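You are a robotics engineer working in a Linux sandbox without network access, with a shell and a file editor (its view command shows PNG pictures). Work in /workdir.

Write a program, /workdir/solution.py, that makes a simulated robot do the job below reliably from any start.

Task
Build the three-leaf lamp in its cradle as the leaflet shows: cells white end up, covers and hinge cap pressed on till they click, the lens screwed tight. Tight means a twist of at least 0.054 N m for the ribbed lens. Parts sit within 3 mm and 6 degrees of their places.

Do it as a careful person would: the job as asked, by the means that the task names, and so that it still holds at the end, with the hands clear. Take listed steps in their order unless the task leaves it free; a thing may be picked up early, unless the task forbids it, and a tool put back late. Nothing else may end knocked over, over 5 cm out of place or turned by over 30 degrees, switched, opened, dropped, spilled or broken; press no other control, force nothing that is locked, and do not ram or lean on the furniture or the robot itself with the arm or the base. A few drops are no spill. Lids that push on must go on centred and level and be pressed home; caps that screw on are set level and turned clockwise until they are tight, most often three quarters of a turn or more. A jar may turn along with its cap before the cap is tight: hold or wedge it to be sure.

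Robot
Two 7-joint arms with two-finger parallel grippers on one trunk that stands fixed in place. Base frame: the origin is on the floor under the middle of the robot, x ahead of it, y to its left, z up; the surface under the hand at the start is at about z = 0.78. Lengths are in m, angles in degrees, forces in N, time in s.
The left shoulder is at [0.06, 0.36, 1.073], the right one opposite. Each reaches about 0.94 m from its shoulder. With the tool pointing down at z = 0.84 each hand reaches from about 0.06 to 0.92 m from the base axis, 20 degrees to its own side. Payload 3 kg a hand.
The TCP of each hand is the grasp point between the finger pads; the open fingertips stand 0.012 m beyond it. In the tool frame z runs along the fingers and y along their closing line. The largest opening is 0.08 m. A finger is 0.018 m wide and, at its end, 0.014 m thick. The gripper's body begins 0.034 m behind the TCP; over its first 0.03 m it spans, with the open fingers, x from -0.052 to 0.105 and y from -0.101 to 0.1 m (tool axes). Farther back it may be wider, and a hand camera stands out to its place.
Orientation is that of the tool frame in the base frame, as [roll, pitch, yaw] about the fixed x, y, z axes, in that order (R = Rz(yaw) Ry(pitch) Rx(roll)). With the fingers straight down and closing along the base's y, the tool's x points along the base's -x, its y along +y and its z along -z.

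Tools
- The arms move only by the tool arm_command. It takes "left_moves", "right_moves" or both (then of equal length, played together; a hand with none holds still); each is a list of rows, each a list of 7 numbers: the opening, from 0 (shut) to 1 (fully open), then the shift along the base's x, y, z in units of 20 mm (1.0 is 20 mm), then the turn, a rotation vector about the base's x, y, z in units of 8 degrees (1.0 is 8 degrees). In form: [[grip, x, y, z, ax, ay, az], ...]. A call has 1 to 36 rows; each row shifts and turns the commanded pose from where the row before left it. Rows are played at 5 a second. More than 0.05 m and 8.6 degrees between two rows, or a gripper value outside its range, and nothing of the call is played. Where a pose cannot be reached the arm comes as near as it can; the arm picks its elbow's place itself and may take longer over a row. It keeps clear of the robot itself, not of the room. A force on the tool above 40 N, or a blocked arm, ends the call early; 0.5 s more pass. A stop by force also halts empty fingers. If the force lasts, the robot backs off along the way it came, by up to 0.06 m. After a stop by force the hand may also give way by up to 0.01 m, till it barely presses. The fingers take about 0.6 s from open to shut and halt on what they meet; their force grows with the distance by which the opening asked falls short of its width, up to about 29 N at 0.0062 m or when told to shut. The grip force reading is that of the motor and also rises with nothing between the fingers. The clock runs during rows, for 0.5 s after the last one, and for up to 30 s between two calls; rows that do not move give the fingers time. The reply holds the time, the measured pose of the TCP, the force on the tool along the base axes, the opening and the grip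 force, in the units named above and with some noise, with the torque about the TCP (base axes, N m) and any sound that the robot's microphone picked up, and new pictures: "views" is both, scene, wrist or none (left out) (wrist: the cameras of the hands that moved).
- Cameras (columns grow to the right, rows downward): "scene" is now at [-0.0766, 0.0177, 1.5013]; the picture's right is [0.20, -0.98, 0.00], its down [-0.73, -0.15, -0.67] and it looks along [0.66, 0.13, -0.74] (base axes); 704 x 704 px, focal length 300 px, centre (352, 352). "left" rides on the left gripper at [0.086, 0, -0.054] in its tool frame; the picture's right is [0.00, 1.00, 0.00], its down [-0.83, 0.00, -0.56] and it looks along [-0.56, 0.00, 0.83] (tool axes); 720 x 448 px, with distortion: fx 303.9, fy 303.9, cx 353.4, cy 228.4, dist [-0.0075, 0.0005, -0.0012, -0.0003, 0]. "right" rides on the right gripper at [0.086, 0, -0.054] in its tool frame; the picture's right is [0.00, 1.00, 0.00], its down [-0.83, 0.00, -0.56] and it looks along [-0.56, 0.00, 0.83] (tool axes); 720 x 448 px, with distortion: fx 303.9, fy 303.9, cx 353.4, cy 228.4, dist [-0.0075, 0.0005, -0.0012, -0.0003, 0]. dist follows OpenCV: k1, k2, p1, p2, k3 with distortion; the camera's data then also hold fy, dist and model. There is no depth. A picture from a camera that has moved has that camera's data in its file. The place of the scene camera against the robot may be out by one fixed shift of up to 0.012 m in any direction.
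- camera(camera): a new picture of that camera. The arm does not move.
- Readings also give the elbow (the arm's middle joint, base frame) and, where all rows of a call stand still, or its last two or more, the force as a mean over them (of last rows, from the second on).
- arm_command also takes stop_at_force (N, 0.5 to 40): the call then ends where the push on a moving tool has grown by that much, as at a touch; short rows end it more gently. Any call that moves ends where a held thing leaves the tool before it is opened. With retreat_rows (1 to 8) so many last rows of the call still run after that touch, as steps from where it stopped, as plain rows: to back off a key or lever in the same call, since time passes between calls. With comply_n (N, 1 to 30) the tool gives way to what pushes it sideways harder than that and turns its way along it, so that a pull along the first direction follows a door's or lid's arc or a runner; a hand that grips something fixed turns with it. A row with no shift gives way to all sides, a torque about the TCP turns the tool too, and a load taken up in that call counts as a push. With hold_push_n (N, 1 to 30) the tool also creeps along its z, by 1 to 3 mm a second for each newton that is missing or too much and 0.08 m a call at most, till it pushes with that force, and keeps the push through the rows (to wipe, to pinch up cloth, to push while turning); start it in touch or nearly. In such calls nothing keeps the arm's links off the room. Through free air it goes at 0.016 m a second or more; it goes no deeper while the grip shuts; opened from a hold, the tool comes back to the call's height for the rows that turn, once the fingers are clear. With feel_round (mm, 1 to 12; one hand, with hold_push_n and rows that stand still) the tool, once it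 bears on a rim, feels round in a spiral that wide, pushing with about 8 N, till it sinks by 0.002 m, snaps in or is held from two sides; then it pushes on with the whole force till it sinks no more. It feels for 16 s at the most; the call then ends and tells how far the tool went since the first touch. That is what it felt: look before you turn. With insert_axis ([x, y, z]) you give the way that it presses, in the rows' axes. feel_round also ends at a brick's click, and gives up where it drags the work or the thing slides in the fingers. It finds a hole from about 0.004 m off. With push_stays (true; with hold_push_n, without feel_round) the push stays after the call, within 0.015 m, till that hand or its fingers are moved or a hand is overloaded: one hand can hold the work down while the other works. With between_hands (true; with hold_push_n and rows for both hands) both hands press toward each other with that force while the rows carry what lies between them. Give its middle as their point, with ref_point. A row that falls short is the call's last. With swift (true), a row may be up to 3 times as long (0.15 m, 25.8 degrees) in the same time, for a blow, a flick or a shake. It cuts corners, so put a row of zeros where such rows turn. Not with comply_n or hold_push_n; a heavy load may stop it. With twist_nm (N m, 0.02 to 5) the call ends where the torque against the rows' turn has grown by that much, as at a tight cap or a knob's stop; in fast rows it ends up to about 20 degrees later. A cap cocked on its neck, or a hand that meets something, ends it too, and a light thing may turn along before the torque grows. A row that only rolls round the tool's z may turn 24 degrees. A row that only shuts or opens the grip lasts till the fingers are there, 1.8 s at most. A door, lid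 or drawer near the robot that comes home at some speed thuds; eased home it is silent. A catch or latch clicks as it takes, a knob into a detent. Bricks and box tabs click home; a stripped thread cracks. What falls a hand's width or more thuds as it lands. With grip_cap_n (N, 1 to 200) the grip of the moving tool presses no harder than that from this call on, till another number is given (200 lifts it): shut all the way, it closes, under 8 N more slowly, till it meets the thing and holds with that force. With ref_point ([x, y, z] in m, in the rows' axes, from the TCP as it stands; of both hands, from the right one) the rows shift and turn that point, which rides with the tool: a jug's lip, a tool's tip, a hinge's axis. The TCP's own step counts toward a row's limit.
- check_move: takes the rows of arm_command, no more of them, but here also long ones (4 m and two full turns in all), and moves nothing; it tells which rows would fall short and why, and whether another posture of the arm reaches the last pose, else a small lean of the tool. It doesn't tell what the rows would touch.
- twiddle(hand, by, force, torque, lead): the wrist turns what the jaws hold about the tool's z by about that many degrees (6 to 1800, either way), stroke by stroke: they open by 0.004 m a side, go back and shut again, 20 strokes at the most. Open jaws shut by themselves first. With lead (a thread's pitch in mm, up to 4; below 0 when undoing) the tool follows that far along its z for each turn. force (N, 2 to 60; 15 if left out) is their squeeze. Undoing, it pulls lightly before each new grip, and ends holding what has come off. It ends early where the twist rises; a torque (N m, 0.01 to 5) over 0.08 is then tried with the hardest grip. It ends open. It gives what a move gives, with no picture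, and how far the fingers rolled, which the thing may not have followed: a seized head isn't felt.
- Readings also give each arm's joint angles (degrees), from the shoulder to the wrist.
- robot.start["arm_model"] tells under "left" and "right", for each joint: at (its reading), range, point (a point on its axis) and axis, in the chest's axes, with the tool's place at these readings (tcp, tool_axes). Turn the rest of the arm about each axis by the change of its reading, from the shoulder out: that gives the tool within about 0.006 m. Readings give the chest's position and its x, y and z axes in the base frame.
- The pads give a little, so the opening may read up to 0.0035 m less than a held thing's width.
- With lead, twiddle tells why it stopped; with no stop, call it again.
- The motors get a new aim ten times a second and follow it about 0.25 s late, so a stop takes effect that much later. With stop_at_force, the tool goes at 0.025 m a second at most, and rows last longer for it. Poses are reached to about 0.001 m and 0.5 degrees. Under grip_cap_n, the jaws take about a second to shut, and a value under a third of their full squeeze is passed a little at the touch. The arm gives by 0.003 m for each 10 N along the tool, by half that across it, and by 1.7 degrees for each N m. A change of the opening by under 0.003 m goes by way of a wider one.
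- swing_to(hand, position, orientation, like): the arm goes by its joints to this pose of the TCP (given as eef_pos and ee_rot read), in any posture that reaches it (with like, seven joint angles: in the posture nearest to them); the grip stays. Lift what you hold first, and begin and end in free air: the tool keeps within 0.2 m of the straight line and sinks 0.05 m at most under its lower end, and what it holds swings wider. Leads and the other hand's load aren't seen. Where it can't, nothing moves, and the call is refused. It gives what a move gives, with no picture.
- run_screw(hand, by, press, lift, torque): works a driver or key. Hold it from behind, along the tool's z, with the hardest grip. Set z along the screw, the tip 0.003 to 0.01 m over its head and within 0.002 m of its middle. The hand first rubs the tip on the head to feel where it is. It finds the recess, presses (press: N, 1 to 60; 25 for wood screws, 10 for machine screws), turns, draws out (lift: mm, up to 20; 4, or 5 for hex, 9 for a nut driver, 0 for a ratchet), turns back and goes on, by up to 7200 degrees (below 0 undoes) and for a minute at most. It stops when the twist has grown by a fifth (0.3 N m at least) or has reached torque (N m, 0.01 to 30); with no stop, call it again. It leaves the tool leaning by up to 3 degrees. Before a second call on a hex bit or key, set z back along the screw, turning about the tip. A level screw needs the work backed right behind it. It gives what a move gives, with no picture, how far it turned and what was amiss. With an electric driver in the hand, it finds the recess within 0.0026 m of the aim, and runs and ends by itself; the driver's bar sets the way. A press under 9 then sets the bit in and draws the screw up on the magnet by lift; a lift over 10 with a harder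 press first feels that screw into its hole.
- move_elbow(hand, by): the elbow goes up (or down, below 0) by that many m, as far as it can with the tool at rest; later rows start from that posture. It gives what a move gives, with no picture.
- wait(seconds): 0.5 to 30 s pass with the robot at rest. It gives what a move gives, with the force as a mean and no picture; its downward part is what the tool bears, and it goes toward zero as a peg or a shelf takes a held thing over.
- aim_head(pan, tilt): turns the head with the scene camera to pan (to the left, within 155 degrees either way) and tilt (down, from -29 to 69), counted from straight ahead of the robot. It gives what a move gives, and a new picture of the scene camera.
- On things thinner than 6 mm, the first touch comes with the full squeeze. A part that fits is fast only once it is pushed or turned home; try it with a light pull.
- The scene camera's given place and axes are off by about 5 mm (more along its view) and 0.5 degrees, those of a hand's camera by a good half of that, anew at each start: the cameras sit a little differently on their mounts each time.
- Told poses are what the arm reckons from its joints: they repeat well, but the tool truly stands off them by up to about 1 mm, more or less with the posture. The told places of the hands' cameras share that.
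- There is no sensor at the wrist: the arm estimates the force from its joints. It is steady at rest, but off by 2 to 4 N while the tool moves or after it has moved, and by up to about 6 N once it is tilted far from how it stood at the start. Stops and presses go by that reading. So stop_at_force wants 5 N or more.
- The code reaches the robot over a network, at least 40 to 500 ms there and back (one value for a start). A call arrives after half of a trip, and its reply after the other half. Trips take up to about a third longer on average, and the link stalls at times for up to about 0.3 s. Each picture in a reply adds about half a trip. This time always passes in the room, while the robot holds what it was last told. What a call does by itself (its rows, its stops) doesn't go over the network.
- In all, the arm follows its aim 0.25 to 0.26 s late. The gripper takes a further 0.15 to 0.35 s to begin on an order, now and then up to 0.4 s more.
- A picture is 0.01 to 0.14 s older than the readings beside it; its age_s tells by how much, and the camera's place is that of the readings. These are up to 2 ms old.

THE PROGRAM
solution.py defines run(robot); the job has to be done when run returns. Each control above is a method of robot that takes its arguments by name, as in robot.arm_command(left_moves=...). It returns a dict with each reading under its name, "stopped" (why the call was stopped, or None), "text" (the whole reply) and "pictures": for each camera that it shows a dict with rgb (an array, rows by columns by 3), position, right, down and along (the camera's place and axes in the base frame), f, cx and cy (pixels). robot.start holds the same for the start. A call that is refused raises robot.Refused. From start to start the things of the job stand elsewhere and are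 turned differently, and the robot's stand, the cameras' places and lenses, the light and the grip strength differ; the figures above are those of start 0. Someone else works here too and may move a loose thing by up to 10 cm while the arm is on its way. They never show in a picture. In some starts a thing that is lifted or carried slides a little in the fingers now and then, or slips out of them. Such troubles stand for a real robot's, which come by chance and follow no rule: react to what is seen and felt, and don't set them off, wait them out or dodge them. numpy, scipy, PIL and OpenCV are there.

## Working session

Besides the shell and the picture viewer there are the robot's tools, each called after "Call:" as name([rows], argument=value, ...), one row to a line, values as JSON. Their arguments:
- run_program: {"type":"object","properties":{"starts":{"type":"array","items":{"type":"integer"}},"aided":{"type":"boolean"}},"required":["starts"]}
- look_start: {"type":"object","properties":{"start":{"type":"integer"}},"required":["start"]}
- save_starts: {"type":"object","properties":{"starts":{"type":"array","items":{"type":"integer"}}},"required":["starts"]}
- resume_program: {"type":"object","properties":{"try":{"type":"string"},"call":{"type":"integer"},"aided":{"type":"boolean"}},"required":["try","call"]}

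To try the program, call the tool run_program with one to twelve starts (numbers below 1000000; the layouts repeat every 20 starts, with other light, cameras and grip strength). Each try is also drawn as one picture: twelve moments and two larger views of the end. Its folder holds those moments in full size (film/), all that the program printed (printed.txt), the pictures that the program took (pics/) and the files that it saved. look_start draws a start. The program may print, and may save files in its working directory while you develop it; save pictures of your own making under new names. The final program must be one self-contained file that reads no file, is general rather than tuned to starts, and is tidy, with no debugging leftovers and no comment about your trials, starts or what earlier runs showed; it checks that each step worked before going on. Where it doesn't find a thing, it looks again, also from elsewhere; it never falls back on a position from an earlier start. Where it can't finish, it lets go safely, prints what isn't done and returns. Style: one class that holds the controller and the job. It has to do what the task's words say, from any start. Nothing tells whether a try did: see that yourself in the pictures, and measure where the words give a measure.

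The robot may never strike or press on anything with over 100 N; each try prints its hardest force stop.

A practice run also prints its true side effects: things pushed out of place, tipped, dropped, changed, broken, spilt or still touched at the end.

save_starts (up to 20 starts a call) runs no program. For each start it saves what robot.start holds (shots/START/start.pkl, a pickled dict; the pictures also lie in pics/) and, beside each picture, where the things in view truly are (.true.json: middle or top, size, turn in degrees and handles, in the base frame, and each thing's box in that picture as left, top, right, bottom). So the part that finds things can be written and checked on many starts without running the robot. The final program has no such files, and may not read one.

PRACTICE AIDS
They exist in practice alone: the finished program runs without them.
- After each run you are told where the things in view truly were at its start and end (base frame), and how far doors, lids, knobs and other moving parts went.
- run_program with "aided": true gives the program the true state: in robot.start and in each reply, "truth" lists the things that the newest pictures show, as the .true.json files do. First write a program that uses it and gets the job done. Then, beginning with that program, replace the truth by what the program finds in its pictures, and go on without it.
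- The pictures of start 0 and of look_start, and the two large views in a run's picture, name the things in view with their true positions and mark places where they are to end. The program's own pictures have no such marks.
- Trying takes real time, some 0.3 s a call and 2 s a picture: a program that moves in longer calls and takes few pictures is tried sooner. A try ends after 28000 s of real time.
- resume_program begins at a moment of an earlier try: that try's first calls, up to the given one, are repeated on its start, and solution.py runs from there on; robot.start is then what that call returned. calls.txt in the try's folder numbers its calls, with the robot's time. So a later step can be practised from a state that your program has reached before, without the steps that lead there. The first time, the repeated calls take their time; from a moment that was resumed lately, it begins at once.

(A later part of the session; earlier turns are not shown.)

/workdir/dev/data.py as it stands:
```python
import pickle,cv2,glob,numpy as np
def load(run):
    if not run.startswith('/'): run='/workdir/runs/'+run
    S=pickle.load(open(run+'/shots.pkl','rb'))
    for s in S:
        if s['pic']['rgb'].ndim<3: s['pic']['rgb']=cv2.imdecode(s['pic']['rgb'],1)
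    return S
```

```bash
cd /workdir; sed -n 401,800p src/f_job.py
```

```text
        things, board = self.world(part), self.cradle.pose
        seating = self.seating(part.kind, seat, things)
        upright, spots = upright_places(part.kind, board, self.world()), free_spots(part.kind, board, self.world())
        return [("direct", seating), ("over", by_family(over)),
                ("aside", by_family(partial(best_placement, upright, things))), ("aside", by_family(any_way_up))]

    def plan(self, part, seat):
        """The best way to pick the part up and go on with it that the arm can follow, if there is any."""
        hands = self.hands_for(centre(part))
        for plan in picks(part, hands, self.world(part), self.routes(part, seat), self.failed_grips):
            self.park(OTHER[plan.pick.hand])
            heights = ((plan.pick.pose, (60, 0, 120)), (plan.onward.pose, (60, 0)))
            if self.reaches(plan.pick.hand, [shift(z=up) @ pose for pose, ups in heights for up in ups]):
                return plan
        part.refusals += 1
        return None

    def shove(self, part):
        """Slides a part that no hand can grip where it lies into the open."""
        for way in islice(shoves(part, self.hands_for(centre(part)), self.cradle.pose, self.world(part)), 20):
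            self.park(OTHER[way.hand])
            if self.reaches(way.hand, [shift(z=60) @ way.pose, way.pose, shift(*way.step) @ way.pose]):
                break
        else:
            raise Setback(f"no hand can get at the {part.kind}")
        hand, self.opening[way.hand] = way.hand, 0.0
        self.travel(hand, shift(z=25) @ way.pose)
        self.move(hand, shift(z=-25 * way.on_top) @ way.pose, force=6)
        if way.on_top:
            self.move(hand, shift(*way.step) @ self.aim[hand], force=15, hold_push_n=4, insert_axis=[0, 0, -1])
        else:
            self.move(hand, shift(*way.step) @ self.aim[hand], force=7)
        gone = (self.tool(hand) - way.pose)[:3, 3] * (1, 1, 0)
        part.pose = shift(*gone) @ part.pose
        self.move(hand, shift(*(40 * UP - 4 * unit(gone))) @ self.aim[hand])

    def grasp(self, hand, part, grip, views, beyond=0):
        """From just in front of the part: makes sure that it is still there, and shuts the fingers on it."""
        view, others = self.look(hand), self.world(part)
        freedom = np.array((1.5, 1.5, 0.2, 0.15, 0.15, 2) if part.flat else (1.5, 1.5, 1.5, 2, 2, 2))
        check = fit(fit([part], [view] + views, others, freedom).items, [view], others, freedom / 4)
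        if check.support < 0.35:
            raise Setback(f"the {part.kind} is not where it was")
        part.pose = check.items[0].pose
        goal = part.pose @ grip.take
        self.move(hand, goal @ shift(z=-30))
        self.move(hand, goal @ shift(z=beyond), force=6 if beyond else 8)
        if norm(self.tool(hand)[:3, 3] - goal[:3, 3]) > 3.5:
            raise Setback(f"the fingers met something on their way to the {part.kind}")
        self.grip(hand, 0)
        if self.width(hand) > grip.width + 1:
            self.grip(hand, 0)
        if not -4 < self.width(hand) - grip.width < 2:
            raise Setback(f"the fingers did not shut on the {part.kind} as they should")
        self.loose = [item for item in self.loose if item is not part]
        self.held[hand] = thing(part.kind, part.form, inv(grip.pose))
        self.held[hand].width = grip.width

    def pick_up(self, part, pick, views):
        """Goes to the part, grips it as planned and lifts it."""
        by_its_tab = part.kind == "strip" and pick.grip.width < 15
        self.opening[pick.hand] = pick.opening
        try:
            self.travel(pick.hand, pick.pose @ shift(z=-45))
            self.grasp(pick.hand, part, pick.grip, views, 2 * by_its_tab)
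        except Setback:
            self.failed_grips.append(pick.pose)
            raise
        self.move(pick.hand, shift(z=40) @ self.aim[pick.hand])

    def hold(self, hand):
        """The grip that the hand now has on its part."""
        return Record(pose=inv(self.held[hand].pose), width=self.held[hand].width)

    def let_go(self, hand):
        """Opens the fingers a little and draws back; gives the part as it was left."""
        item = self.in_hand(hand, self.tool(hand))[0]
        self.grip(hand, self.held.pop(hand).width + 7)
        self.move(hand, self.aim[hand] @ shift(z=-30))
        return item

    def choose(self, hand, places):
        """The best of the places to which the hand can bring its part."""
        for way in islice(placements(places, self.world(), hand, self.hold(hand)), 12):
            if self.reaches(hand, [shift(z=60) @ way.pose, way.pose]):
                return way.place
        raise Setback(f"the {hand} hand finds no way to put the {self.held[hand].kind} down")

    def set_down(self, hand):
        """Puts the held part by on a free spot, the right way up if it can."""
        item, board = self.held[hand], self.cradle.pose
        loose = loose_places(item, self.hold(hand), free_spots(item.kind, board, self.world()))
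        place = self.choose(hand, upright_places(item.kind, board, self.world()) + loose)
        self.travel(hand, shift(z=45) @ place.pose @ inv(item.pose))
        with suppress(Setback):
            self.measure_held(hand, self.look(hand))
        self.move(hand, shift(z=30) @ place.pose @ inv(item.pose))
        self.move(hand, shift(z=-3) @ place.pose @ inv(item.pose), force=6)
        self.loose.append(self.let_go(hand))

    def hand_over(self, giver, seat):
        """Passes the held part to the other hand, in a grip with which that one can seat it."""
        kind, taker, things = self.held[giver].kind, OTHER[giver], self.world()
        self.measure_held(giver, self.look(giver))
        for way in islice(handovers(kind, self.seating(kind, seat, things), things, giver, self.hold(giver)), 12):
            if self.reaches(giver, [way.pose]):
                self.travel(giver, way.pose)
                if self.reaches(taker, [way.taking @ shift(z=-110), way.taking]):
                    break
        else:
            raise Setback(f"the hands find no way to pass the {kind} on")
        part = thing(kind, FORMS[kind], self.measure_held(giver, self.look(giver)))
        self.opening[taker] = min(way.grip.width + 14, 80)
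        self.travel(taker, part.pose @ way.grip.pose @ shift(z=-110))
        self.move(taker, part.pose @ way.grip.pose @ shift(z=-45))
        self.grasp(taker, part, way.grip, [])
        self.let_go(giver)
        self.move(giver, self.aim[giver] @ shift(z=-80))
        self.park(giver)
        return taker

    def fetch(self, kind, seat):
        """Gets a part into a hand that can seat it, and gives that hand."""
        for _ in range(4):
            part, views = self.locate(kind, seat)
            plan = self.plan(part, seat)
            if not plan:
                self.shove(part)
                continue
            hand = plan.pick.hand
            self.pick_up(part, plan.pick, views)
            if plan.route != "aside":
                return hand if plan.route == "direct" else self.hand_over(hand, seat)
            self.set_down(hand)
        raise Setback(f"no good grip on the {kind} is to be had")

    def insert(self, hand, key):
        """Brings the held part over its seat by sight and lowers it in by feel."""
        kind, rules = key[0], FITTING[key[0]]

        def goal(height, nudge=(0, 0)):
            return self.seat(*key) @ shift(*nudge, height) @ place.turn @ inv(self.held[hand].pose)

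        def offset():
            pose = self.measure_held(hand, self.register(hand))
            return inv(self.seat(*key)) @ pose @ inv(place.turn)

        def room():
            return hand_room(goal(place.drop), self.held[hand].width + 7, self.world())

        for _ in range(3):
            place = self.choose(hand, seat_places(kind, self.seat(*key)))
            entry = max(rules.entry, place.drop)
            self.travel(hand, goal(entry + 28))
            offset()
            if room() > 0:
                break
        self.placing = Record(hand=hand, turn=place.turn, left_at=self.seat(*key) @ place.turn)
        for nudge in ((0, 0), (0, 0), (0, 0.6), (0, -0.6), (0.6, 0), (-0.6, 0)):
            if room() < -5:
                raise Setback(f"the {kind} has slid too far in the fingers")
            self.ease(hand, goal(entry + 12, nudge), goal(entry + 6, nudge))
            offset()
            for height in (3, 2.5, 3, 2.5):
                self.ease(hand, goal(entry + height, nudge))
                if norm((carry(offset(), rules.tip) - rules.tip)[:2] - nudge) < rules.aim:
                    break
            self.move(hand, goal(place.drop or -rules.beyond, nudge), force=rules.force)
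            proud = misfit(thing(kind, FORMS[kind], offset()), np.eye(4))[1]
            if proud < place.drop + rules.slack or self.has_snapped(kind):
                return
            self.move(hand, shift(z=entry + 12 - min(proud, entry)) @ self.aim[hand])
            offset()
        raise Setback(f"the {kind} does not go into its place")

    def snap_fits(self):
        """The covers and the cap that are on, the latest first."""
        return [key for key in reversed(self.built) if key[0] in SNAPS]

    def has_snapped(self, kind):
        """Whether the part that is being placed has been heard to snap home already."""
        return kind in SNAPS and self.snaps > len(self.snap_fits())

    def press(self, hand, item, force):
        """Presses down with the shut fingers on the middle of the item, or on whatever stands on it there."""
        middle = carry(item.pose, item.form.high * UP)
        over = [carry(other.pose, other.form.skin) for other in (item, *self.built.values())]
        top = max(points[norm(points[:, :2] - middle[:2], axis=1) < 16, 2].max(initial=0) for points in over)
        pose = shift(*middle[:2], top + 12) @ turn("z", yaw_of(self.aim[hand])) @ DOWN
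        self.opening[hand] = 0.0
        self.travel(hand, shift(z=25) @ pose)
        self.move(hand, shift(z=-6 - force / 2) @ pose, force=force)
        self.move(hand, shift(z=25) @ pose)

    def settle_hub(self):
        """Presses the hub back into its socket if it has been tipped."""
        if norm(rotvec(self.play.get(("hub", 0), np.eye(4)))[:2]) > 2.4:
            self.press(self.nearest_hand(self.cradle.pose[:3, 3]), self.built["hub", 0], 10)
            self.play["hub", 0] = np.eye(4)
            self.arrange()

    def press_home(self):
        """Presses the latest cover or the cap firmly, and the others too till each has been heard to snap home."""
        keys = self.snap_fits()
        for count, key in enumerate(keys[:1] + keys * 2):
            hand = self.nearest_hand(centre(self.built[key]))
            if count:
                self.check_again(hand, key)
            self.press(hand, self.built[key], 30 if count else 25)
            if self.snaps >= len(keys):
                break
        else:
            print("all snap fits sit flush and have been pressed again, but one snap went unheard")
        self.snaps = self.pressed = len(keys)

    def inspect(self, hand, key, offset, left_at, yaws):
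        """Looks at the seat from above with the hand at these yaws, and gives the part as it shows there.

        The part should sit at that offset from the seat; left_at is where it was let go.
        """
        kind, views = key[0], []
        self.opening[hand] = 80.0
        for yaw in yaws:
            seat = self.seat(*key) @ offset
            self.travel(hand, placed(turn("z", yaw) @ DOWN, carry(seat, (0, 0, FORMS[kind].high[2] + 60))))
            views.append(self.register(hand, [thing(kind, FORMS[kind], seat)]))
        seat = self.seat(*key) @ offset
        rivals = ((seat, (0.7, 0.7, 0.4, 0.7, 0.7, 1.2)), (left_at, (2, 2, 3, 4, 4, 3)),
                  (shift(z=5) @ seat, (2, 2, 4, 8, 8, 4)))
        result = best_fit([fit([thing(kind, FORMS[kind], pose)], views, self.world(), spread)
                           for pose, spread in rivals])
        item = result.items[0]
        item.merit = result.support
        if kind == "cell" and not band_shows(item, views):
            item.pose = about_middle(item, flips(kind))[0]
        return item

    def confirm(self, key):
        """Checks that the part just placed sits in its seat, and presses it down if it stands proud."""
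        kind, placing = key[0], self.placing
        easy = easy_yaw(placing.hand, self.seat(*key))
        for attempt in range(4):
            yaws = (easy + 50, easy - 50) if attempt else (yaw_of(self.aim[placing.hand]),)
            item = self.inspect(placing.hand, key, placing.turn, placing.left_at, yaws)
            aside, proud = misfit(item, self.seat(*key) @ placing.turn)
            in_line = item.merit > SEEN[kind] and aside < 3 and item.pose[2, 2] > 0
            if (in_line and proud < 2) or self.has_snapped(kind):
                self.placing = None
                self.built[key] = item
                self.play[key] = inv(self.seat(*key)) @ item.pose @ inv(placing.turn) if kind in PLAY else np.eye(4)
                self.arrange()
                return
            if in_line and kind in ("hub", "cell", *SNAPS):
                self.press(placing.hand, item, 10)
            elif attempt:
                break
        self.placing, self.last_seen[kind] = None, centre(item)
        if item.merit > SEEN[kind]:
            self.loose.append(item)
        raise Setback(f"the {kind} does not sit right")

    def check_again(self, hand, key):
        """Checks that a part put on earlier is still in its seat."""
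        if key[0] == "cover":
            self.placing = Record(hand=hand, turn=np.eye(4), left_at=self.built.pop(key).pose)
            self.confirm(key)

    def install(self, key):
        """Fetches a part, seats it and checks it."""
        if not self.held and not self.placing:
            self.settle_hub()
        if self.held or not self.placing:
            hand = next(iter(self.held), None) or self.fetch(key[0], self.seat(*key))
            self.insert(hand, key)
            self.placing.left_at = self.let_go(hand).pose
        self.confirm(key)

    def twiddle(self, hand, angle, torque):
        """Turns the lens by up to that angle, or till the twist has risen to the torque. Gives how far that was."""
        lead = LENS_PITCH if angle > 0 else -LENS_PITCH
        self.reply = self.call("twiddle", hand=hand, by=angle, force=6, torque=torque, lead=lead)
        self.aim[hand] = self.tool(hand)
        return self.reply["fingers rolled"]

    def tighten(self, hand):
        """Turns the lens till it takes the full twist and goes no further. Gives how far, or None if it never did."""
        turned = []
        while len(turned) < 10 and sum(turned) < 1500:
            turned.append(self.twiddle(hand, 900, LENS_TORQUE))
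            if "twist" in str(self.reply["stopped"]) and turned[-1] < 6:
                return sum(turned)
        return None

    def straddle_lens(self, hand):
        """Brings the open fingers down round the lens."""
        cap = self.built["cap", 0]
        tool = turn("z", easy_yaw(hand, cap.pose)) @ DOWN
        self.opening[hand] = 66.0
        self.travel(hand, placed(tool, carry(cap.pose, (0, 0, 85))))
        self.register(hand)
        self.ease(hand, placed(tool, carry(cap.pose, (0, 0, 40))))

    def lens_is_down(self, hand):
        """Whether the lens shows at the bottom of its thread."""
        key, home = ("lens", 0), shift(z=-LENS_TRAVEL)
        lens = self.built.pop(key)
        try:
            seen = self.inspect(hand, key, home, lens.pose, easy_yaw(hand, lens.pose) + np.array([50, -50]))
        finally:
            self.built[key] = lens
        return seen.merit > SEEN["lens"] and misfit(seen, self.seat(*key) @ home)[1] < 1.8

    def screw_lens(self):
        """Screws the lens tight. One that binds early or never takes is undone, to be set on anew."""
        key = "lens", 0
        hand = self.nearest_hand(self.seat(*key)[:3, 3])
        self.straddle_lens(hand)
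        turned = self.tighten(hand)
        self.move(hand, shift(z=40) @ self.aim[hand])
        if turned is None or not (turned / 360 * LENS_PITCH > 0.85 * LENS_TRAVEL or self.lens_is_down(hand)):
            self.straddle_lens(hand)
            self.twiddle(hand, -900, 0.3)
            self.loose.append(self.built.pop(key))
            raise Setback("the lens does not screw down as it should")
        self.tight = True

    def recover(self):
        """After a setback: lifts the hands clear, unwinds the arms, and puts by what they still hold."""
        for hand in [hand for hand in SIDE if hand not in self.held]:
            if self.aim[hand][2, 3] < 960 or self.held:
                self.grip(hand, self.width(hand) + 7)
                with suppress(Setback):
                    self.move(hand, self.aim[hand] @ shift(z=-45))
            if self.held or self.wound_up(hand):
                self.park(hand)
        for hand in list(self.held):
            self.placing = None
            try:
                self.move(hand, shift(z=25) @ self.aim[hand])
                self.set_down(hand)
            except Setback:
                self.park(hand)
                raise

    def stand_clear(self, hand):
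        """Lowers what the hand may still hold till it bears on something, lets go of it, and parks the hand."""
        if hand in self.held:
            self.move(hand, placed(self.aim[hand], (*self.aim[hand][:2, 3], self.cradle.pose[2, 3])), force=6)
            self.let_go(hand)
        self.park(hand)

    def still_to_do(self):
        """The steps that are left, in their order, each as its name and what does it."""
        steps = [("finding the cradle", self.find_station)] * (not self.surveyed)
        if min(self.snaps, self.pressed) < len(self.snap_fits()) and not self.placing and not self.held:
            steps.append((f"pressing home all {len(self.snap_fits())} snap fits", self.press_home))
        steps += [(f"{kind} {index + 1} of {COUNT[kind]}", partial(self.install, (kind, index)))
                  for kind, index in PARTS if (kind, index) not in self.built]
        return steps + [("screwing the lens tight", self.screw_lens)] * (not self.tight)

    def attempt(self, step):
        """Does a step; after a setback, gets ready to go on. Tells whether the step was done."""
        try:
            step()
            return True
        except self.mishaps as mishap:
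            print("setback:", mishap)
        for _ in range(3):
            with suppress(*self.mishaps):
                self.recover()
                break
        return False

    def build(self):
        """Does the steps in their order, each in eight tries at the most, and leaves the hands clear."""
        tries = Counter()
        while steps := self.still_to_do():
            name, step = steps[0]
            tries[name] += 1
            if tries[name] > 8:
                break
            self.attempt(step)
        for hand in SIDE:
            for _ in range(3):
                if self.attempt(partial(self.stand_clear, hand)):
                    break
        print("not done: " + ", ".join(name for name, _ in steps) if steps else "the lamp is built")


def run(robot):
    LampBuilder(robot).build()
```

```bash
cd /workdir; cat dev/wrap.py; cat dev/lib.py; cat dev/sec.sh; cat mk.sh; ls runs/042_start89 | head; ls runs/042_start89/film
```

```text
# ======================= development wrapper
import pickle, time, traceback, sys
np.set_printoptions(precision=1, suppress=True, linewidth=200)
T0 = time.time()
_log = open("log.txt", "w")
def L(*a): print(*a, file=_log, flush=True)
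def six(T): return np.r_[T[:3, 3], rotvec(T)]
def tyaw(T): return "(%.1f %.1f %.1f | yaw %.1f tilt %.1f)" % (*T[:3, 3], heading(T[:3, 0]), angle_between(T[:3, 2], UP))
def bbc(item):
    if item.kind == "hub": return centre(item)
    return carry(item.pose, (item.form.low + item.form.high) / 2)
class Spy:
    def __init__(s, robot): s.r = robot; s.start = robot.start; s.Refused = robot.Refused; s.n = 0; s.truth = []; s.t = 0; s.drop = None
    def __getattr__(s, name):
        def call(**kw):
            s.n += 1
            if s.drop and name == "arm_command" and len(kw.get(s.drop[0] + "_moves", ())) > 3:
                h, w = s.drop; s.drop = None; rows = [list(r) for r in kw[h + "_moves"]]; k = int(RNG.integers(0, len(rows) - 2)); rows = rows[:k + 4]
                for r in rows[k:]: r[0] = min((w + 10) / 80, 1)
                s.r.arm_command(**{h + "_moves": rows}); s.n += 1
                r = s.r.arm_command(**{h + "_moves": [[0] * 7] * 2}); r["stopped"] = "forced drop"; L("  FORCED", k, np.array(r[h + "_eef_pos"]) * 1000); return r
            try: r = getattr(s.r, name)(**kw)
            except s.Refused as e:
                L("   refused", name, str(e)[:300]); raise
            s.t = r.get("time_s", s.t)
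            if name == "arm_command":
                for h in SIDE:
                    j = r[h + "_joint angles"]
                    if h + "_moves" in kw and (max(abs(j[2]), abs(j[4])) > 155 or j[5] < 5): L("   ODD #%d" % s.n, h, j)
            if name == "camera": s.truth = r.get("truth") or []
            if name in ("camera", "check_move") and r.get("heard"): L("   #%d %s" % (s.n, name), "heard:", r["heard"])
            if name == "check_move":
                if "fall short" in r["text"]: L("   check:", r["text"][:18], r["text"].split("(", 1)[-1][:110].replace("\n", " / "))
            elif name != "camera":
                h = kw.get("hand") or ("left" if "left_moves" in kw else "right")
                if r.get("stopped") or r.get("heard") or kw.get("stop_at_force", 9) != 9 or name != "arm_command":
                    L("   #%d %s %s" % (s.n, name, h), np.array(r[h + "_eef_pos"]) * 1000, "F", r[h + "_ft_force"], "w", r[h + "_width"], "stop:", str(r.get("stopped")).replace("the force on the tool changed by as much as was asked", "F").split("; the c")[0][:90], "heard:", r.get("heard"))
                    if name == "twiddle": L("     ", [l for l in r["text"].split("\n") if not l.startswith(("left", "right", "chest", "head"))], r[h + "_ft_torque"])
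            return r
        return call
class Dev(LampBuilder):
    shots = 0
    def tr(s, item):
        name = item.kind
        c = [t for t in s.robot.truth if t["name"].split()[-1] == name]
        if not c: return ""
        t = min(c, key=lambda t: norm(np.array(t["centre"]) * 1000 - bbc(item)))
        if name == "hub":
            t = dict(t); t["centre"] = np.array(t["centre"]) - 0.0065 * np.array([np.cos(np.radians(t["yaw"] + 90)), np.sin(np.radians(t["yaw"] + 90)), 0])
        return "e-t %s y%s t%s" % (bbc(item) - np.array(t["centre"]) * 1000, t.get("yaw"), t.get("tilt"))
    def look(s, hand):
        v = super().look(hand); s.shots += 1
        pic = {k: v.picture[k] for k in v.picture}
        ser = lambda it: (it.kind, it.pose.copy())
        pickle.dump(dict(pic=pic, tool=v.tool, hand=hand, mount=s.mount[hand], gain=s.gain[hand], truth=s.robot.truth, call=s.robot.n, width=s.width(hand),
                         other=(s.tool(OTHER[hand]), s.width(OTHER[hand])), station=[ser(i) for i in s.station], loose=[ser(i) for i in s.loose],
                         built={k: ser(i) for k, i in s.built.items()}, held={k: ser(i) for k, i in s.held.items()}, caller=sys._getframe(2).f_code.co_name + "." + sys._getframe(1).f_code.co_name),
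                    open("v%03d.pkl" % s.shots, "wb"))
        return v
    def find_station(s):
        super().find_station()
        L("cradle", tyaw(s.cradle.pose), "t", s.robot.t, "cpu %.0f" % time.process_time())
        for it in s.loose: L("  ", it.kind, "%.2f" % it.merit, tyaw(it.pose))
        old, new = [], []
        for kind in str(DROPS.get("stage", "")).split():
            try: a, b = s.stage(kind); old.append(a); new.append(b)
            except Setback as e: L("  staging failed", kind, e); s.recover()
        s.loose = [i for i in s.loose if all(i is not b for b in new)] + old
    def stage(s, kind):
        c = [p for p in s.loose if p.kind == kind and p.flat and not hasattr(p, "staged")]
        if not c: raise Setback("none")
        p0 = c[int(RNG.integers(len(c)))]; views = s.look_around(centre(p0), kind)
        part = min((p for p in s.loose if p.kind == kind), key=lambda p: norm(centre(p) - centre(p0))); others = s.world(part)
        q = next((q for q in picks(part, s.hands_for(centre(part)), others, [("x", lambda *a: Record(cost=0))], []) if q.pick.grip.plain), None)
        if not q: raise Setback("no grip")
        hand, pick, found = q.pick.hand, q.pick, []
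        for _ in range(400):
            a, d = RNG.uniform(0, 360), RNG.uniform(30, 100); xy = part.pose[:2, 3] + d * np.array([np.cos(np.radians(a)), np.sin(np.radians(a))])
            x, y, _ = carry(inv(s.cradle.pose), np.r_[xy, 788])
            if not on_bench(s.cradle.pose, np.r_[xy, 788], 40): continue
            pose = shift(*xy, s.cradle.pose[2, 3] + 1) @ turn("z", RNG.uniform(-80, 80)) @ placed(part.pose, (0, 0, 0))
            gap = clearance(carry(pose, part.form.skin), [t for t in standing(others) if t.kind != "rails"], 60)
            up = next((u for u in range(0, 40, 3) if hand_room(shift(z=u) @ pose @ pick.grip.pose, pick.grip.width + 14, others) > 2), None)
            if gap > 6 and up is not None and strain(hand, pose @ pick.grip.pose) < 3:
                found.append((gap, shift(z=up) @ pose))
                if len(found) >= DROPS.get("tight", 3): break
        if not found: raise Setback("no spot")
        pose = min(found, key=lambda f: f[0])[1]; before = thing(kind, part.form, part.pose); before.merit, before.flat = part.merit, part.flat
        s.park(OTHER[hand]); s.opening[hand] = pick.opening; s.travel(hand, pick.pose @ shift(z=-45)); s.grasp(hand, part, pick.grip, views)
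        s.move(hand, shift(z=45) @ s.aim[hand]); s.travel(hand, shift(z=45) @ pose @ pick.grip.pose); s.move(hand, pose @ pick.grip.pose, force=8)
        it = s.let_go(hand); it.staged = True; s.loose.append(it); s.move(hand, shift(z=60) @ s.aim[hand])
        L("  STAGED", kind, carry(inv(s.cradle.pose), pose[:3, 3]), "v", s.shots); return before, it
    def locate(s, kind, *a):
        r = super().locate(kind, *a); p = r[0]
        L("  located v%d" % s.shots, kind, "%.2f" % p.merit, "flat" * p.flat, tyaw(p.pose), s.tr(p)); return r
    def plan(s, *a):
        t = time.process_time(); q = super().plan(*a)
        if not q: L("  no plan"); return q
        p = q.pick
        L("  plan", q.route, p.hand, "cost %.2f" % q.cost, "grip", p.grip.pose[:3, 3], p.grip.pose[:3, 2], "cam %.1f" % p.grip.pose[0, 0], "twist", rotvec(inv(p.grip.pose) @ p.grip.take).round(), "w", p.grip.width, "open %.0f" % p.opening, "drop", getattr(getattr(q.onward, "place", None), "drop", None), "cpu %.0f" % (time.process_time() - t)); return q
    def grasp(s, hand, part, *a):
        try: super().grasp(hand, part, *a)
        finally: L("  grasp v%d" % s.shots, tyaw(part.pose), s.tr(part), "width %.1f" % s.width(hand))
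    def choose(s, hand, places):
        p = super().choose(hand, places); s._place = p; return p
    def insert(s, hand, key):
        s.tried = getattr(s, "tried", []) + [key]
        if s.tried.count(key) <= DROPS.get("n", 1) and RNG.random() < DROPS.get(key[0], 0): s.robot.drop = (hand, s.width(hand))
        return super().insert(hand, key)
    def shove(s, *a):
        L("  drag"); t = time.process_time(); super().shove(*a); L("   shoved, cpu %.0f" % (time.process_time() - t))
    def press(s, hand, item, force):
        L("  press", item.kind, force); return super().press(hand, item, force)
    def hand_over(s, *a):
        L("  hand over"); return super().hand_over(*a)
    def set_down(s, *a):
        L("  set down"); super().set_down(*a); L("   at", tyaw(s.loose[-1].pose))
    def register(s, hand, *a):
        b = s.bias[hand].copy(); v = super().register(hand, *a)
        s._reg = "bias %s hub %s" % (s.bias[hand], six(s.play.get(("hub", 0), np.eye(4)))[3:]); return v
    def measure_held(s, hand, view):
        b = s.held[hand].pose.copy(); p = super().measure_held(hand, view)
        it = thing(s.held[hand].kind, s.held[hand].form, p)
        L("   held v%d" % s.shots, "change", six(s.held[hand].pose @ inv(b)), "to place", tyaw(inv(shift(z=-getattr(s._place, "drop", 0)) @ s._place.pose) @ p) if hasattr(s, "_place") else "", s.tr(it), getattr(s, "_reg", "")); return p
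    def move(s, hand, *corners, **kw):
        try: return super().move(hand, *corners, **kw)
        except Setback:
            L("   miss", s.tool(hand)[:3, 3] - corners[-1][:3, 3], six(inv(corners[-1]) @ s.tool(hand))[3:], "goal", corners[-1][:3, 3], "lean/yaw", rotvec(facing(-corners[-1][:3, 2])), round(yaw_of(corners[-1])), s.reply[hand + "_joint angles"], s.reply[hand + "_ft_force"], "w", s.width(hand)); raise
    def inspect(s, hand, key, offset, *a):
        r = super().inspect(hand, key, offset, *a); seat = s.seat(*key) @ offset
        L("  inspect v%d" % s.shots, "%.2f" % r.merit, tyaw(inv(seat) @ r.pose), "misfit %.1f %.1f" % misfit(r, seat), s.tr(r), s._reg); return r
    def attempt(s, step):
        name = getattr(step, "func", step).__name__; a = getattr(step, "args", ((),))[0]
        L("==", name, a, "call", s.robot.n, "t", s.robot.t, "cpu %.0f" % time.process_time(), "v", s.shots, "snaps", s.snaps)
        if a and a[0] == globals().get("STOP_AT"): raise KeyboardInterrupt
        def logged():
            try: step()
            except Setback as e:
                L("  SETBACK", e, "call", s.robot.n, "v", s.shots); s.setbacks = getattr(s, "setbacks", 0) + ("slipped" not in str(e))
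                if s.setbacks >= MAX_SETBACKS: raise KeyboardInterrupt
                raise
        return super().attempt(logged)
def run(robot):
    global RNG
    RNG = np.random.default_rng(int(sum(robot.start["left_eef_pos"]) * 1e4) + DROPS.get("seed", 0))
    d = Dev(Spy(robot))
    try: d.build()
    except KeyboardInterrupt: print("dev stop")
    except Exception: L(traceback.format_exc()); print(traceback.format_exc()[-600:])
    L("final", [(t["name"].split()[-1], t["centre"], t.get("yaw"), t.get("tilt")) for t in d.robot.truth][:0], "real %.0f" % (time.time() - T0))
    L("end call", d.robot.n, "t", d.robot.t, "cpu %.0f" % time.process_time())
import glob,sys
import warnings; warnings.simplefilter('ignore')
exec(''.join(open(f).read() for f in sorted(glob.glob('/workdir/src/[a-f]_*.py'))))
from data import load
from meas import tile
from PIL import Image
NOMINAL=shift(86,0,-54)@np.block([[Rotation.from_euler('xyz',[-34.23,0,90],degrees=True).as_matrix(),np.zeros((3,1))],[np.zeros((1,3)),np.ones((1,1))]])
def toolpose(st,h):
    T=shift(*np.array(st[h+'_eef_pos'])*1000); T[:3,:3]=Rotation.from_euler('xyz',st[h+'_ee_rot'],degrees=True).as_matrix(); return T
def toldeye(p):
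    T=shift(*np.array(p['position'])*1000); T[:3,:3]=Rotation.from_matrix(np.array([p['right'],p['down'],p['along']]).T).as_matrix(); return T
def draw(view,items,others=[],k=4,box=None,gain=1.0,pad=25):
    e=visible_edges(items,view,others,1500)
    if box is None:
        lo=np.maximum(e.pixels.min(0)-pad,0).astype(int); hi=np.minimum(e.pixels.max(0)+pad,view.size).astype(int); box=(*lo,*hi)
    x0,y0,x1,y1=box
    if k>20: k=k/max(x1-x0,y1-y0)
    im=cv2.resize(np.clip(view.rgb[y0:y1,x0:x1]*gain,0,255).astype(np.uint8),None,fx=k,fy=k,interpolation=cv2.INTER_CUBIC)
    for p,r in zip(e.pixels,e.rim):
        q=((p-(x0,y0)+0.5)*k-0.5)
        cv2.circle(im,tuple((q*16).round().astype(int).tolist()),12,(0,255,0) if r else (0,200,255),-1,cv2.LINE_AA,4)
    return im
def six(T): return np.r_[T[:3,3],rotvec(T)]
np.set_printoptions(precision=2,suppress=True,linewidth=200)
import pickle
def calT(c): return shift(*c[:3]*1000)@spin(np.degrees(c[3:]))
def boardgain(s,S,eye):
    v=Record(eye=eye,lens=np.array([[s['pic']['f'],0,s['pic']['cx']],[0,s['pic']['f'],s['pic']['cy']],[0,0,1]]),size=(720,448))
    P=np.array([[x,y,788] for x in np.linspace(-80,110,12) for y in np.linspace(-360,360,40)])+(S[0],S[1],0)
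    uv=project(v,P).round().astype(int); ok=(uv[:,0]>0)&(uv[:,0]<719)&(uv[:,1]>0)&(uv[:,1]<300)
    return BOARD_RGB/np.median(s['pic']['rgb'][uv[ok,1],uv[ok,0]],0)
def views12(run,hand='left',names=None,S=(600,0),cal='cal12.pkl'):
    c=calT(pickle.load(open('/workdir/dev/'+cal,'rb'))[hand]); out=[]
    shots=load(run)
    g=np.nanmedian([boardgain(s,S,toldeye(s['pic'])) for s in shots if s['hand']==hand],0)
    for i,s in enumerate(shots):
        if s['hand']!=hand or (names and s['name'] not in names): continue
        v=make_view(s['pic'],toldeye(s['pic'])@c,g); v.shot=s; v.i=i; v.tool=toolpose(s['state'],hand)
        v.fingers=[thing('fingers',finger_form(round(s['state'][hand+'_width']*1000)),v.tool)]
        out.append(v)
    return out
import copy,os
def calib(shots,h,S0):
    sh=[s for s in shots if s['hand']==h and s['state'][h+'_width']>0.079 and s['name'] in('cradle','survey')]
    g=np.nanmedian([boardgain(s,S0,toldeye(s['pic'])) for s in sh],0)
    V=[make_view(s['pic'],NOMINAL,g) for s in sh[:7]]
    pads=[thing('f',pad_form(80),np.eye(4))]
    mount=inv(fit(pads,V,[],[3,3,4,.02,.02,.02]).motion)@NOMINAL; E=[]
    for s,v in zip(sh,V):
        if s['name']!='cradle': continue
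        T=toolpose(s['state'],h); v.eye=T@mount; v.fingers=[thing('fingers',finger_form(80),T)]
        ff=fit([thing('c',FORMS['cradle'],shift(S0[0]+1.2,S0[1],787.6))],[v],[],[2,2,2,.5,.5,.5]); E.append(rotvec(inv(T)@inv(ff.motion)@T))
    mount=spin(np.median(E,0)*(1,1,0))@mount
    for v in V: v.eye=mount; v.fingers=[]
    f=fit(pads,V,[],[.7,.7,.7,.01,.01,.5]); mount=inv(f.motion)@mount
    return mount,g
CALRUN={'start12':('004_start12',(600,0)),'start0':('003_start0',(500,150))}
def getviews(run,names=None,idx=None):
    shots=load(run); key=run.split('_')[1]
    cr,S0=CALRUN.get(key,(run,None))
    if S0 is None: S0=shots[0]['S']*1000
    fn=f'/workdir/dev/mount_{key}.pkl'
    if not os.path.exists(fn):
        cs=load(cr); pickle.dump({h:calib(cs,h,S0) for h in('left','right') if any(s['hand']==h and s['name']=='cradle' for s in cs)},open(fn,'wb'))
    M=pickle.load(open(fn,'rb')); out=[]
    for i,s in enumerate(shots):
        h=s['hand']
        if h not in M or (names and s['name'] not in names) or (idx is not None and i not in idx): continue
        T=toolpose(s['state'],h); v=make_view(s['pic'],T@M[h][0],M[h][1]); v.shot=s; v.i=i; v.tool=T; v.hand=h
        v.fingers=[thing('fingers',finger_form(round(s['state'][h+'_width']*1000)),T)]
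        v.cradle=thing('cradle',FORMS['cradle'],shift(S0[0]+1.2,S0[1],787.6)); out.append(v)
    return out
def truthpose(t):
    k=t['name'].split()[-1]; c=np.array(t['centre'])*1000; yaw=t.get('yaw',0)
    if k=='hub': return k,shift(*c)@turn('z',yaw+90)@shift(-6.5,0,-37.5)
    if k=='leaf': return k,shift(*c)@turn('z',yaw+180)@shift(-6.5,0,-6.5)
    if k in FORMS and k!='cradle': return k,shift(*c)@turn('z',yaw)@shift(0,0,-t['size'][2]*500)
    return None,None
def truththings(v):
    out=[]
    for t in v.shot['truth']:
        k,T=truthpose(t)
        if k: it=thing(k,FORMS[k],T); it.tilt=t['tilt']; out.append(it)
    return out
def rundir(run): return glob.glob(f'/workdir/runs/{int(run):03d}_*')[0] if str(run).isdigit() else glob.glob(f'/workdir/runs/{run}*')[0]
def V(run,n,mount=None,gain=None):
    d=pickle.load(open(f'{rundir(run)}/v{n:03d}.pkl','rb'))
    v=make_view(d['pic'],d['tool']@(d['mount'] if mount is None else mount),d['gain'] if gain is None else gain); v.tool=d['tool']; v.hand=d['hand']; v.d=d; v.picture=d['pic']
    v.fingers=hand_things(d['tool'],d['width'])[:1]+hand_things(*d['other'])
    T=lambda e:thing(e[0],FORMS[e[0]],e[1])
    v.station=[T(e) for e in d['station']]; v.loose=[T(e) for e in d['loose']]; v.built={k:T(e) for k,e in d['built'].items()}
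    v.held=[thing(e[0],FORMS[e[0]],d['tool']@e[1]) for k,e in d['held'].items() if k==d['hand']]
    v.world=v.station+list(v.built.values())+v.loose; v.truth=d['truth']; v.caller=d['caller']
    return v
def sheet(ims,cols=3,size=None,name='a'):
    h=max(i.shape[0] for i in ims); w=max(i.shape[1] for i in ims); rows=(len(ims)+cols-1)//cols
    out=np.zeros((rows*h,cols*w,3),np.uint8)
    for k,i in enumerate(ims): out[k//cols*h:k//cols*h+i.shape[0],k%cols*w:k%cols*w+i.shape[1]]=i
    Image.fromarray(out).save(f'/workdir/v/{name}.png')
def raw(v,gain=1.0): return np.clip(v.rgb*gain,0,255).astype(np.uint8)
#!/bin/bash
# sec.sh run kind index
awk -v k="== install ('$2', $3)" 'index($0,"== ")==1{on=(index($0,k)==1)} on' /workdir/runs/$1/log.txt | sed -e 's/change \[[^]]*\] //' -e 's/stopped in row [0-9]* ([a-z]* hand): //' -e 's/arm_command //' | cut -c1-${4:-170}
#!/bin/bash
# usage: mk.sh dev [max setbacks] [stop at kind] | final
cd /workdir
cat src/[a-f]_*.py > solution.py
if [ "$1" = dev ]; then echo "MAX_SETBACKS = ${2:-3}; STOP_AT = '${3}'; DROPS = dict($4)" >> solution.py; cat dev/wrap.py >> solution.py; fi
python -m py_compile solution.py && wc -l solution.py
calls.txt
film
film.png
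log.txt
pics
printed.txt
solution.py
v001.pkl
v002.pkl
v003.pkl
00_0s.png
01_36s.png
02_101s.png
03_144s.png
04_205s.png
05_291s.png
06_362s.png
07_496s.png
08_681s.png
09_841s.png
10_984s.png
11_1098s.png
```

```bash
cd /workdir; head -c 7000 runs/042_start89/log.txt
```

```text
== find_station () call 0 t 0 cpu 2 v 0 snaps 0
cradle (650.6 0.6 787.4 | yaw 0.4 tilt 0.0) t 45.0 cpu 34
   strip 1.19 (675.5 -204.7 797.1 | yaw 89.9 tilt 0.0)
   strip 1.17 (753.8 -204.6 797.0 | yaw 89.9 tilt 0.0)
   strip 1.15 (596.9 -204.7 797.1 | yaw 89.9 tilt 0.0)
   cover 1.02 (774.4 -448.6 779.5 | yaw 42.7 tilt 0.0)
   cover 1.00 (597.2 -321.5 787.5 | yaw 89.8 tilt 0.0)
   leaf 1.00 (763.8 399.5 787.1 | yaw -148.3 tilt 8.6)
   cover 0.98 (697.7 -330.2 787.6 | yaw 162.0 tilt 0.0)
   cap 0.96 (742.8 96.7 787.5 | yaw 0.5 tilt 0.0)
   hub 0.94 (732.7 208.9 787.7 | yaw 140.5 tilt 0.0)
   leaf 0.94 (804.7 313.8 786.9 | yaw 171.2 tilt 7.6)
   leaf 0.94 (580.2 388.8 786.9 | yaw -41.0 tilt 7.8)
   lens 0.85 (743.4 -90.9 787.5 | yaw 2.5 tilt 0.0)
   cell 0.83 (602.2 155.9 789.4 | yaw -0.0 tilt 1.3)
   cell 0.77 (600.7 200.4 790.0 | yaw 0.4 tilt 2.2)
   cell 0.68 (687.8 285.8 787.5 | yaw -0.5 tilt 0.0)
== install ('hub', 0) call 26 t 45.0 cpu 34 v 12 snaps 0
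  located v14 hub 0.95 flat (732.6 208.8 787.5 | yaw 140.5 tilt 0.1) e-t [-0.3  1.  -0. ] y-70.0 t0
  plan direct left cost 2.50 grip [-2.2  3.9 56. ] [-0.  0. -1.] cam 0.5 twist [-0.  0. -0.] w 56 open 70 drop 0 cpu 0
   #35 arm_command left [731.4 204.  843.5] F [-1.6, 0.9, 1.9] w 0.0701 stop: None heard: None
  grasp v15 (732.8 208.4 787.9 | yaw 140.5 tilt 0.1) e-t [-0.2  0.5  0.4] y-70.0 t0 width 54.6
   held v16 change [ 0.4 -0.1 -0.6  0.1 -0.5  0.1] to place (0.0 -0.9 54.4 | yaw -0.1 tilt 0.6) e-t [ 0.3  0.9 -0.1] y30.0 t0 bias [ 0.  -0.1 -0.7] hub [0. 0. 0.]
   held v17 change [-0.   0.   0.1 -0.1  0.1 -0.2] to place (-0.9 -0.9 32.3 | yaw 0.0 tilt 0.4) e-t [-0.1  0.3 -0.2] y30.0 t1 bias [-0.4  0.2 -0.2] hub [0. 0. 0.]
   held v18 change [-0.   0.  -0.1 -0.  -0.3 -0. ] to place (-0.8 -0.2 28.8 | yaw 0.1 tilt 0.6) e-t [0.2 0.9 0.3] y30.0 t1 bias [-0.1  0.1 -0.1] hub [0. 0. 0.]
   held v19 change [0.  0.  0.  0.  0.1 0.1] to place (0.3 -0.6 28.8 | yaw -0.1 tilt 0.3) e-t [-0.1  0.3  0.3] y30.0 t0 bias [-0.2  0.  -0.3] hub [0. 0. 0.]
   #47 arm_command left [655.9   0.8 851.7] F [-2.8, 1.6, 1.9] w 0.0546 stop: stopped in row 2 (left hand): F heard: None
   held v20 change [ 0.1  0.   0.2 -0.   0.6 -0. ] to place (0.6 -0.7 -0.3 | yaw -0.1 tilt 0.8) e-t [-0.   0.1 -0.8] y30.0 t0 bias [-0.4 -0.2 -0.5] hub [0. 0. 0.]
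  inspect v21 0.57 (0.2 -0.1 0.1 | yaw -0.0 tilt 0.3) misfit 0.6 0.3 e-t [0.  0.2 0.6] y30.0 t0 bias [-0.2 -0.1  0.1] hub [0. 0. 0.]
== install ('cell', 0) call 52 t 116.0 cpu 40 v 21 snaps 0
  located v23 cell 0.86 flat (688.6 285.8 787.6 | yaw 1.0 tilt 0.1) e-t [-0.3  0.9 -1.2] y-35.0 t0
  plan direct left cost 2.70 grip [-0. -0. 44.] [ 0.  0. -1.] cam -0.3 twist [ 0.  0. -0.] w 14 open 28 drop 10 cpu 2
   #61 arm_command left [689.  284.8 831.7] F [-1.1, -0.3, 2.2] w 0.0279 stop: None heard: None
  grasp v24 (688.9 284.6 787.9 | yaw -134.2 tilt 0.1) e-t [-0.1 -0.4 -0.9] y-35.0 t0 width 13.0
   held v25 change [ 0.4 -0.1 -0.5 -0.1  1.5  0. ] to place (-0.5 -2.0 64.3 | yaw -0.4 tilt 1.4) e-t [-0.4  0.6 -0.4] y-50.0 t1 bias [0.5 0.5 0.1] hub [-0.2 -0.2 -0.1]
   held v26 change [ 0.4 -0.1 -0.2 -0.3  0.1  0.1] to place (0.2 -0.8 41.6 | yaw 0.0 tilt 0.3) e-t [-0.6  0.7 -0.1] y-50.0 t2 bias [-0.3  0.1 -0.5] hub [ 0.1 -0.1 -0.1]
   held v27 change [ 0.1  0.1 -0.1  0.  -0.1 -0. ] to place (-0.3 -0.5 39.2 | yaw 0.0 tilt 0.3) e-t [-0.7  0.8 -0.5] y-50.0 t2 bias [-0.3  0.1 -0.3] hub [-0.1 -0.1  0. ]
   #71 arm_command left [658.   12.4 885.7] F [-2.3, 0.1, 2.6] w 0.013 stop: None heard: None
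   held v28 change [ 0.3 -0.  -0.2  0.1  0.4  0. ] to place (-0.1 -0.7 10.1 | yaw 0.0 tilt 0.7) e-t [-0.8  1.7 -0.6] y-50.0 t2 bias [-0.3 -0.  -0.5] hub [ 0.4  0.  -0. ]
  inspect v29 0.75 (0.0 0.0 0.1 | yaw -0.0 tilt 0.1) misfit 0.1 0.1 e-t [ 0.1  0.4 -1.2] y-49.0 t2 bias [-0.   0.2  0.1] hub [-1.5  1.5 -0.7]
== install ('cell', 1) call 76 t 152.0 cpu 45 v 29 snaps 0
  located v31 cell 0.78 flat (603.0 201.5 787.5 | yaw -0.8 tilt 0.0) e-t [ 0.   1.5 -1.3] y-90.0 t0
  plan direct left cost 2.56 grip [-0. -0. 44.] [ 0.  0. -1.] cam -0.5 twist [ 0.  0. -0.] w 14 open 28 drop 10 cpu 2
   #85 arm_command left [602.7 199.7 831.4] F [-0.4, -1.3, 2.7] w 0.0282 stop: None heard: None
  grasp v32 (603.0 199.7 787.6 | yaw -125.7 tilt 0.0) e-t [-0.  -0.3 -1.2] y-90.0 t0 width 13.0
   held v33 change [ 0.5 -0.1 -1.2 -0.5  1.7  0. ] to place (-0.9 -1.5 65.0 | yaw 0.3 tilt 1.9) e-t [-0.7  0.6 -0.5] y-144.0 t2 bias [-0.   0.1 -0.3] hub [-1.6  1.4 -0.6]
   held v34 change [ 0.2  0.  -0.1  0.2  0.2 -0. ] to place (-0.2 -1.2 42.4 | yaw 0.3 tilt 0.5) e-t [-0.4  1.2 -0.1] y-144.0 t3 bias [-0.  -0.1 -0.1] hub [-1.5  1.4 -0.6]
   held v35 change [ 0.1 -0.  -0.   0.  -0.1  0.1] to place (0.0 -0.3 39.1 | yaw -0.3 tilt 0.2) e-t [ 0.3  1.3 -0.3] y-145.0 t4 bias [ 0.2  0.1 -0.1] hub [-1.4  1.5 -0.6]
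   #95 arm_command left [637.7   2.  885.6] F [-0.7, -0.2, 1.2] w 0.013 stop: None heard: None
   held v36 change [ 0.2 -0.  -0.1 -0.2  0.1 -0. ] to place (-0.0 -0.1 10.1 | yaw -0.3 tilt 0.3) e-t [-0.5  1.4 -0.3] y-145.0 t4 bias [-0.2 -0.1 -0.5] hub [-0.7  1.2 -0.2]
  inspect v37 0.50 (0.1 0.2 0.1 | yaw -0.0 tilt 0.1) misfit 0.3 0.1 e-t [-0.5  0.5 -0.7] y-143.0 t0 bias [ 0.  -0.1 -0.4] hub [-0.4 -0.3 -0.2]
== install ('cell', 2) call 100 t 187.9 cpu 51 v 37 snaps 0
  located v39 cell 0.79 flat (603.0 156.1 787.5 | yaw 1.6 tilt 0.0) e-t [-0.   1.1 -1.3] y-90.0 t0
  plan direct left cost 2.53 grip [ 0. -0. 44.] [-0.  0. -1.] cam 0.7 twist [0. 0. 0.] w 14 open 28 drop 10 cpu 1
   #109 arm_command left [602.2 154.1 832.5] F [-0.1, 0.3, 3.6] w 0.0279 stop: None heard: None
  grasp v40 (602.8 154.8 787.7 | yaw 158.6 tilt 0.0) e-t [-0.2 -0.2 -1.1] y-90.0 t0 width 13.3
   held v41 change [ 0.6 -0.  -0.3 -1.1  1.3 -0.1] to place (0.2 -2.2 64.3 | yaw -0.2 tilt 1.6) e-t [ 0.2  1.2 -0.3] y-84.0 t2 bias [ 0.2  0.8 -0.1] hub [-0.1 -0.2 -0.3]
   held v42 change [ 0.1  0.  -0.   0.2  0.3 -0. ] to place (0.0 0.7 42.0 | yaw -0.2 tilt 0.6) e-t [-0.   1.6 -0.6] y-84.0 t2 bias [ 0.   0.1 -0.2] hub [-0.2 -0.3 -0.3]
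   held v43 change [ 0.1 -0.  -0.  -0.  -0.  -0. ] to place (0.3 -0.0 39.0 | yaw -0.2 tilt 0.0) e-t [-0.1  1.6 -0.6] y-84.0 t2 bias [-0.2  0.3 -0.4] hub [-0.2 -0.3 -0.3]
   #119 arm_command left [657.7 -12.  886.4] F [-2.1, 2.1, 3.6] w 0.0133 stop: None heard: None
   held v44 change [ 0.3 -0.1 -0.1 -0.1  0.3 -0. ] to place (0.8 -0.4 10.3 | yaw -0.2 tilt 0.4) e-t [-0.3  1.8 -0.4] y-84.0 t2 bias [-0.3 -0.2 -0.4] hub [-0.  -0.2 -0.3]
  inspect v45 0.76 (-0.0 0.2 0.1 | yaw -0.0 tilt 0.2) misfit 0.4 0.1 e-t [ 0.6  0.7 -0.7] y-83.0 t0 bias [ 0.1  0.  -0.1] hub [ 0.2 -0.1 -0.3]
== install ('leaf', 0) call 124 t 224.1 cpu 55 v 45 snaps 0
  located v47 leaf 1.08  (766.7 399.7 785.2 | yaw -148.1 tilt 13.1) e-t [0.  0.8 0. ] y32.0 t8
  plan direct left cost 4.52 grip [ 7.  -0.  17.5] [-0.  0. -1.] cam 1.0 twist [0. 0. 0.] w 40 open 54 drop 0 cpu 1
   #133 arm_command left [759.9 400.  803.4] F [-0.5, -0.7, 2.4] w 0.0539 stop: None heard: None
  grasp v48 (766.6 400.3 785.5 | yaw 
```

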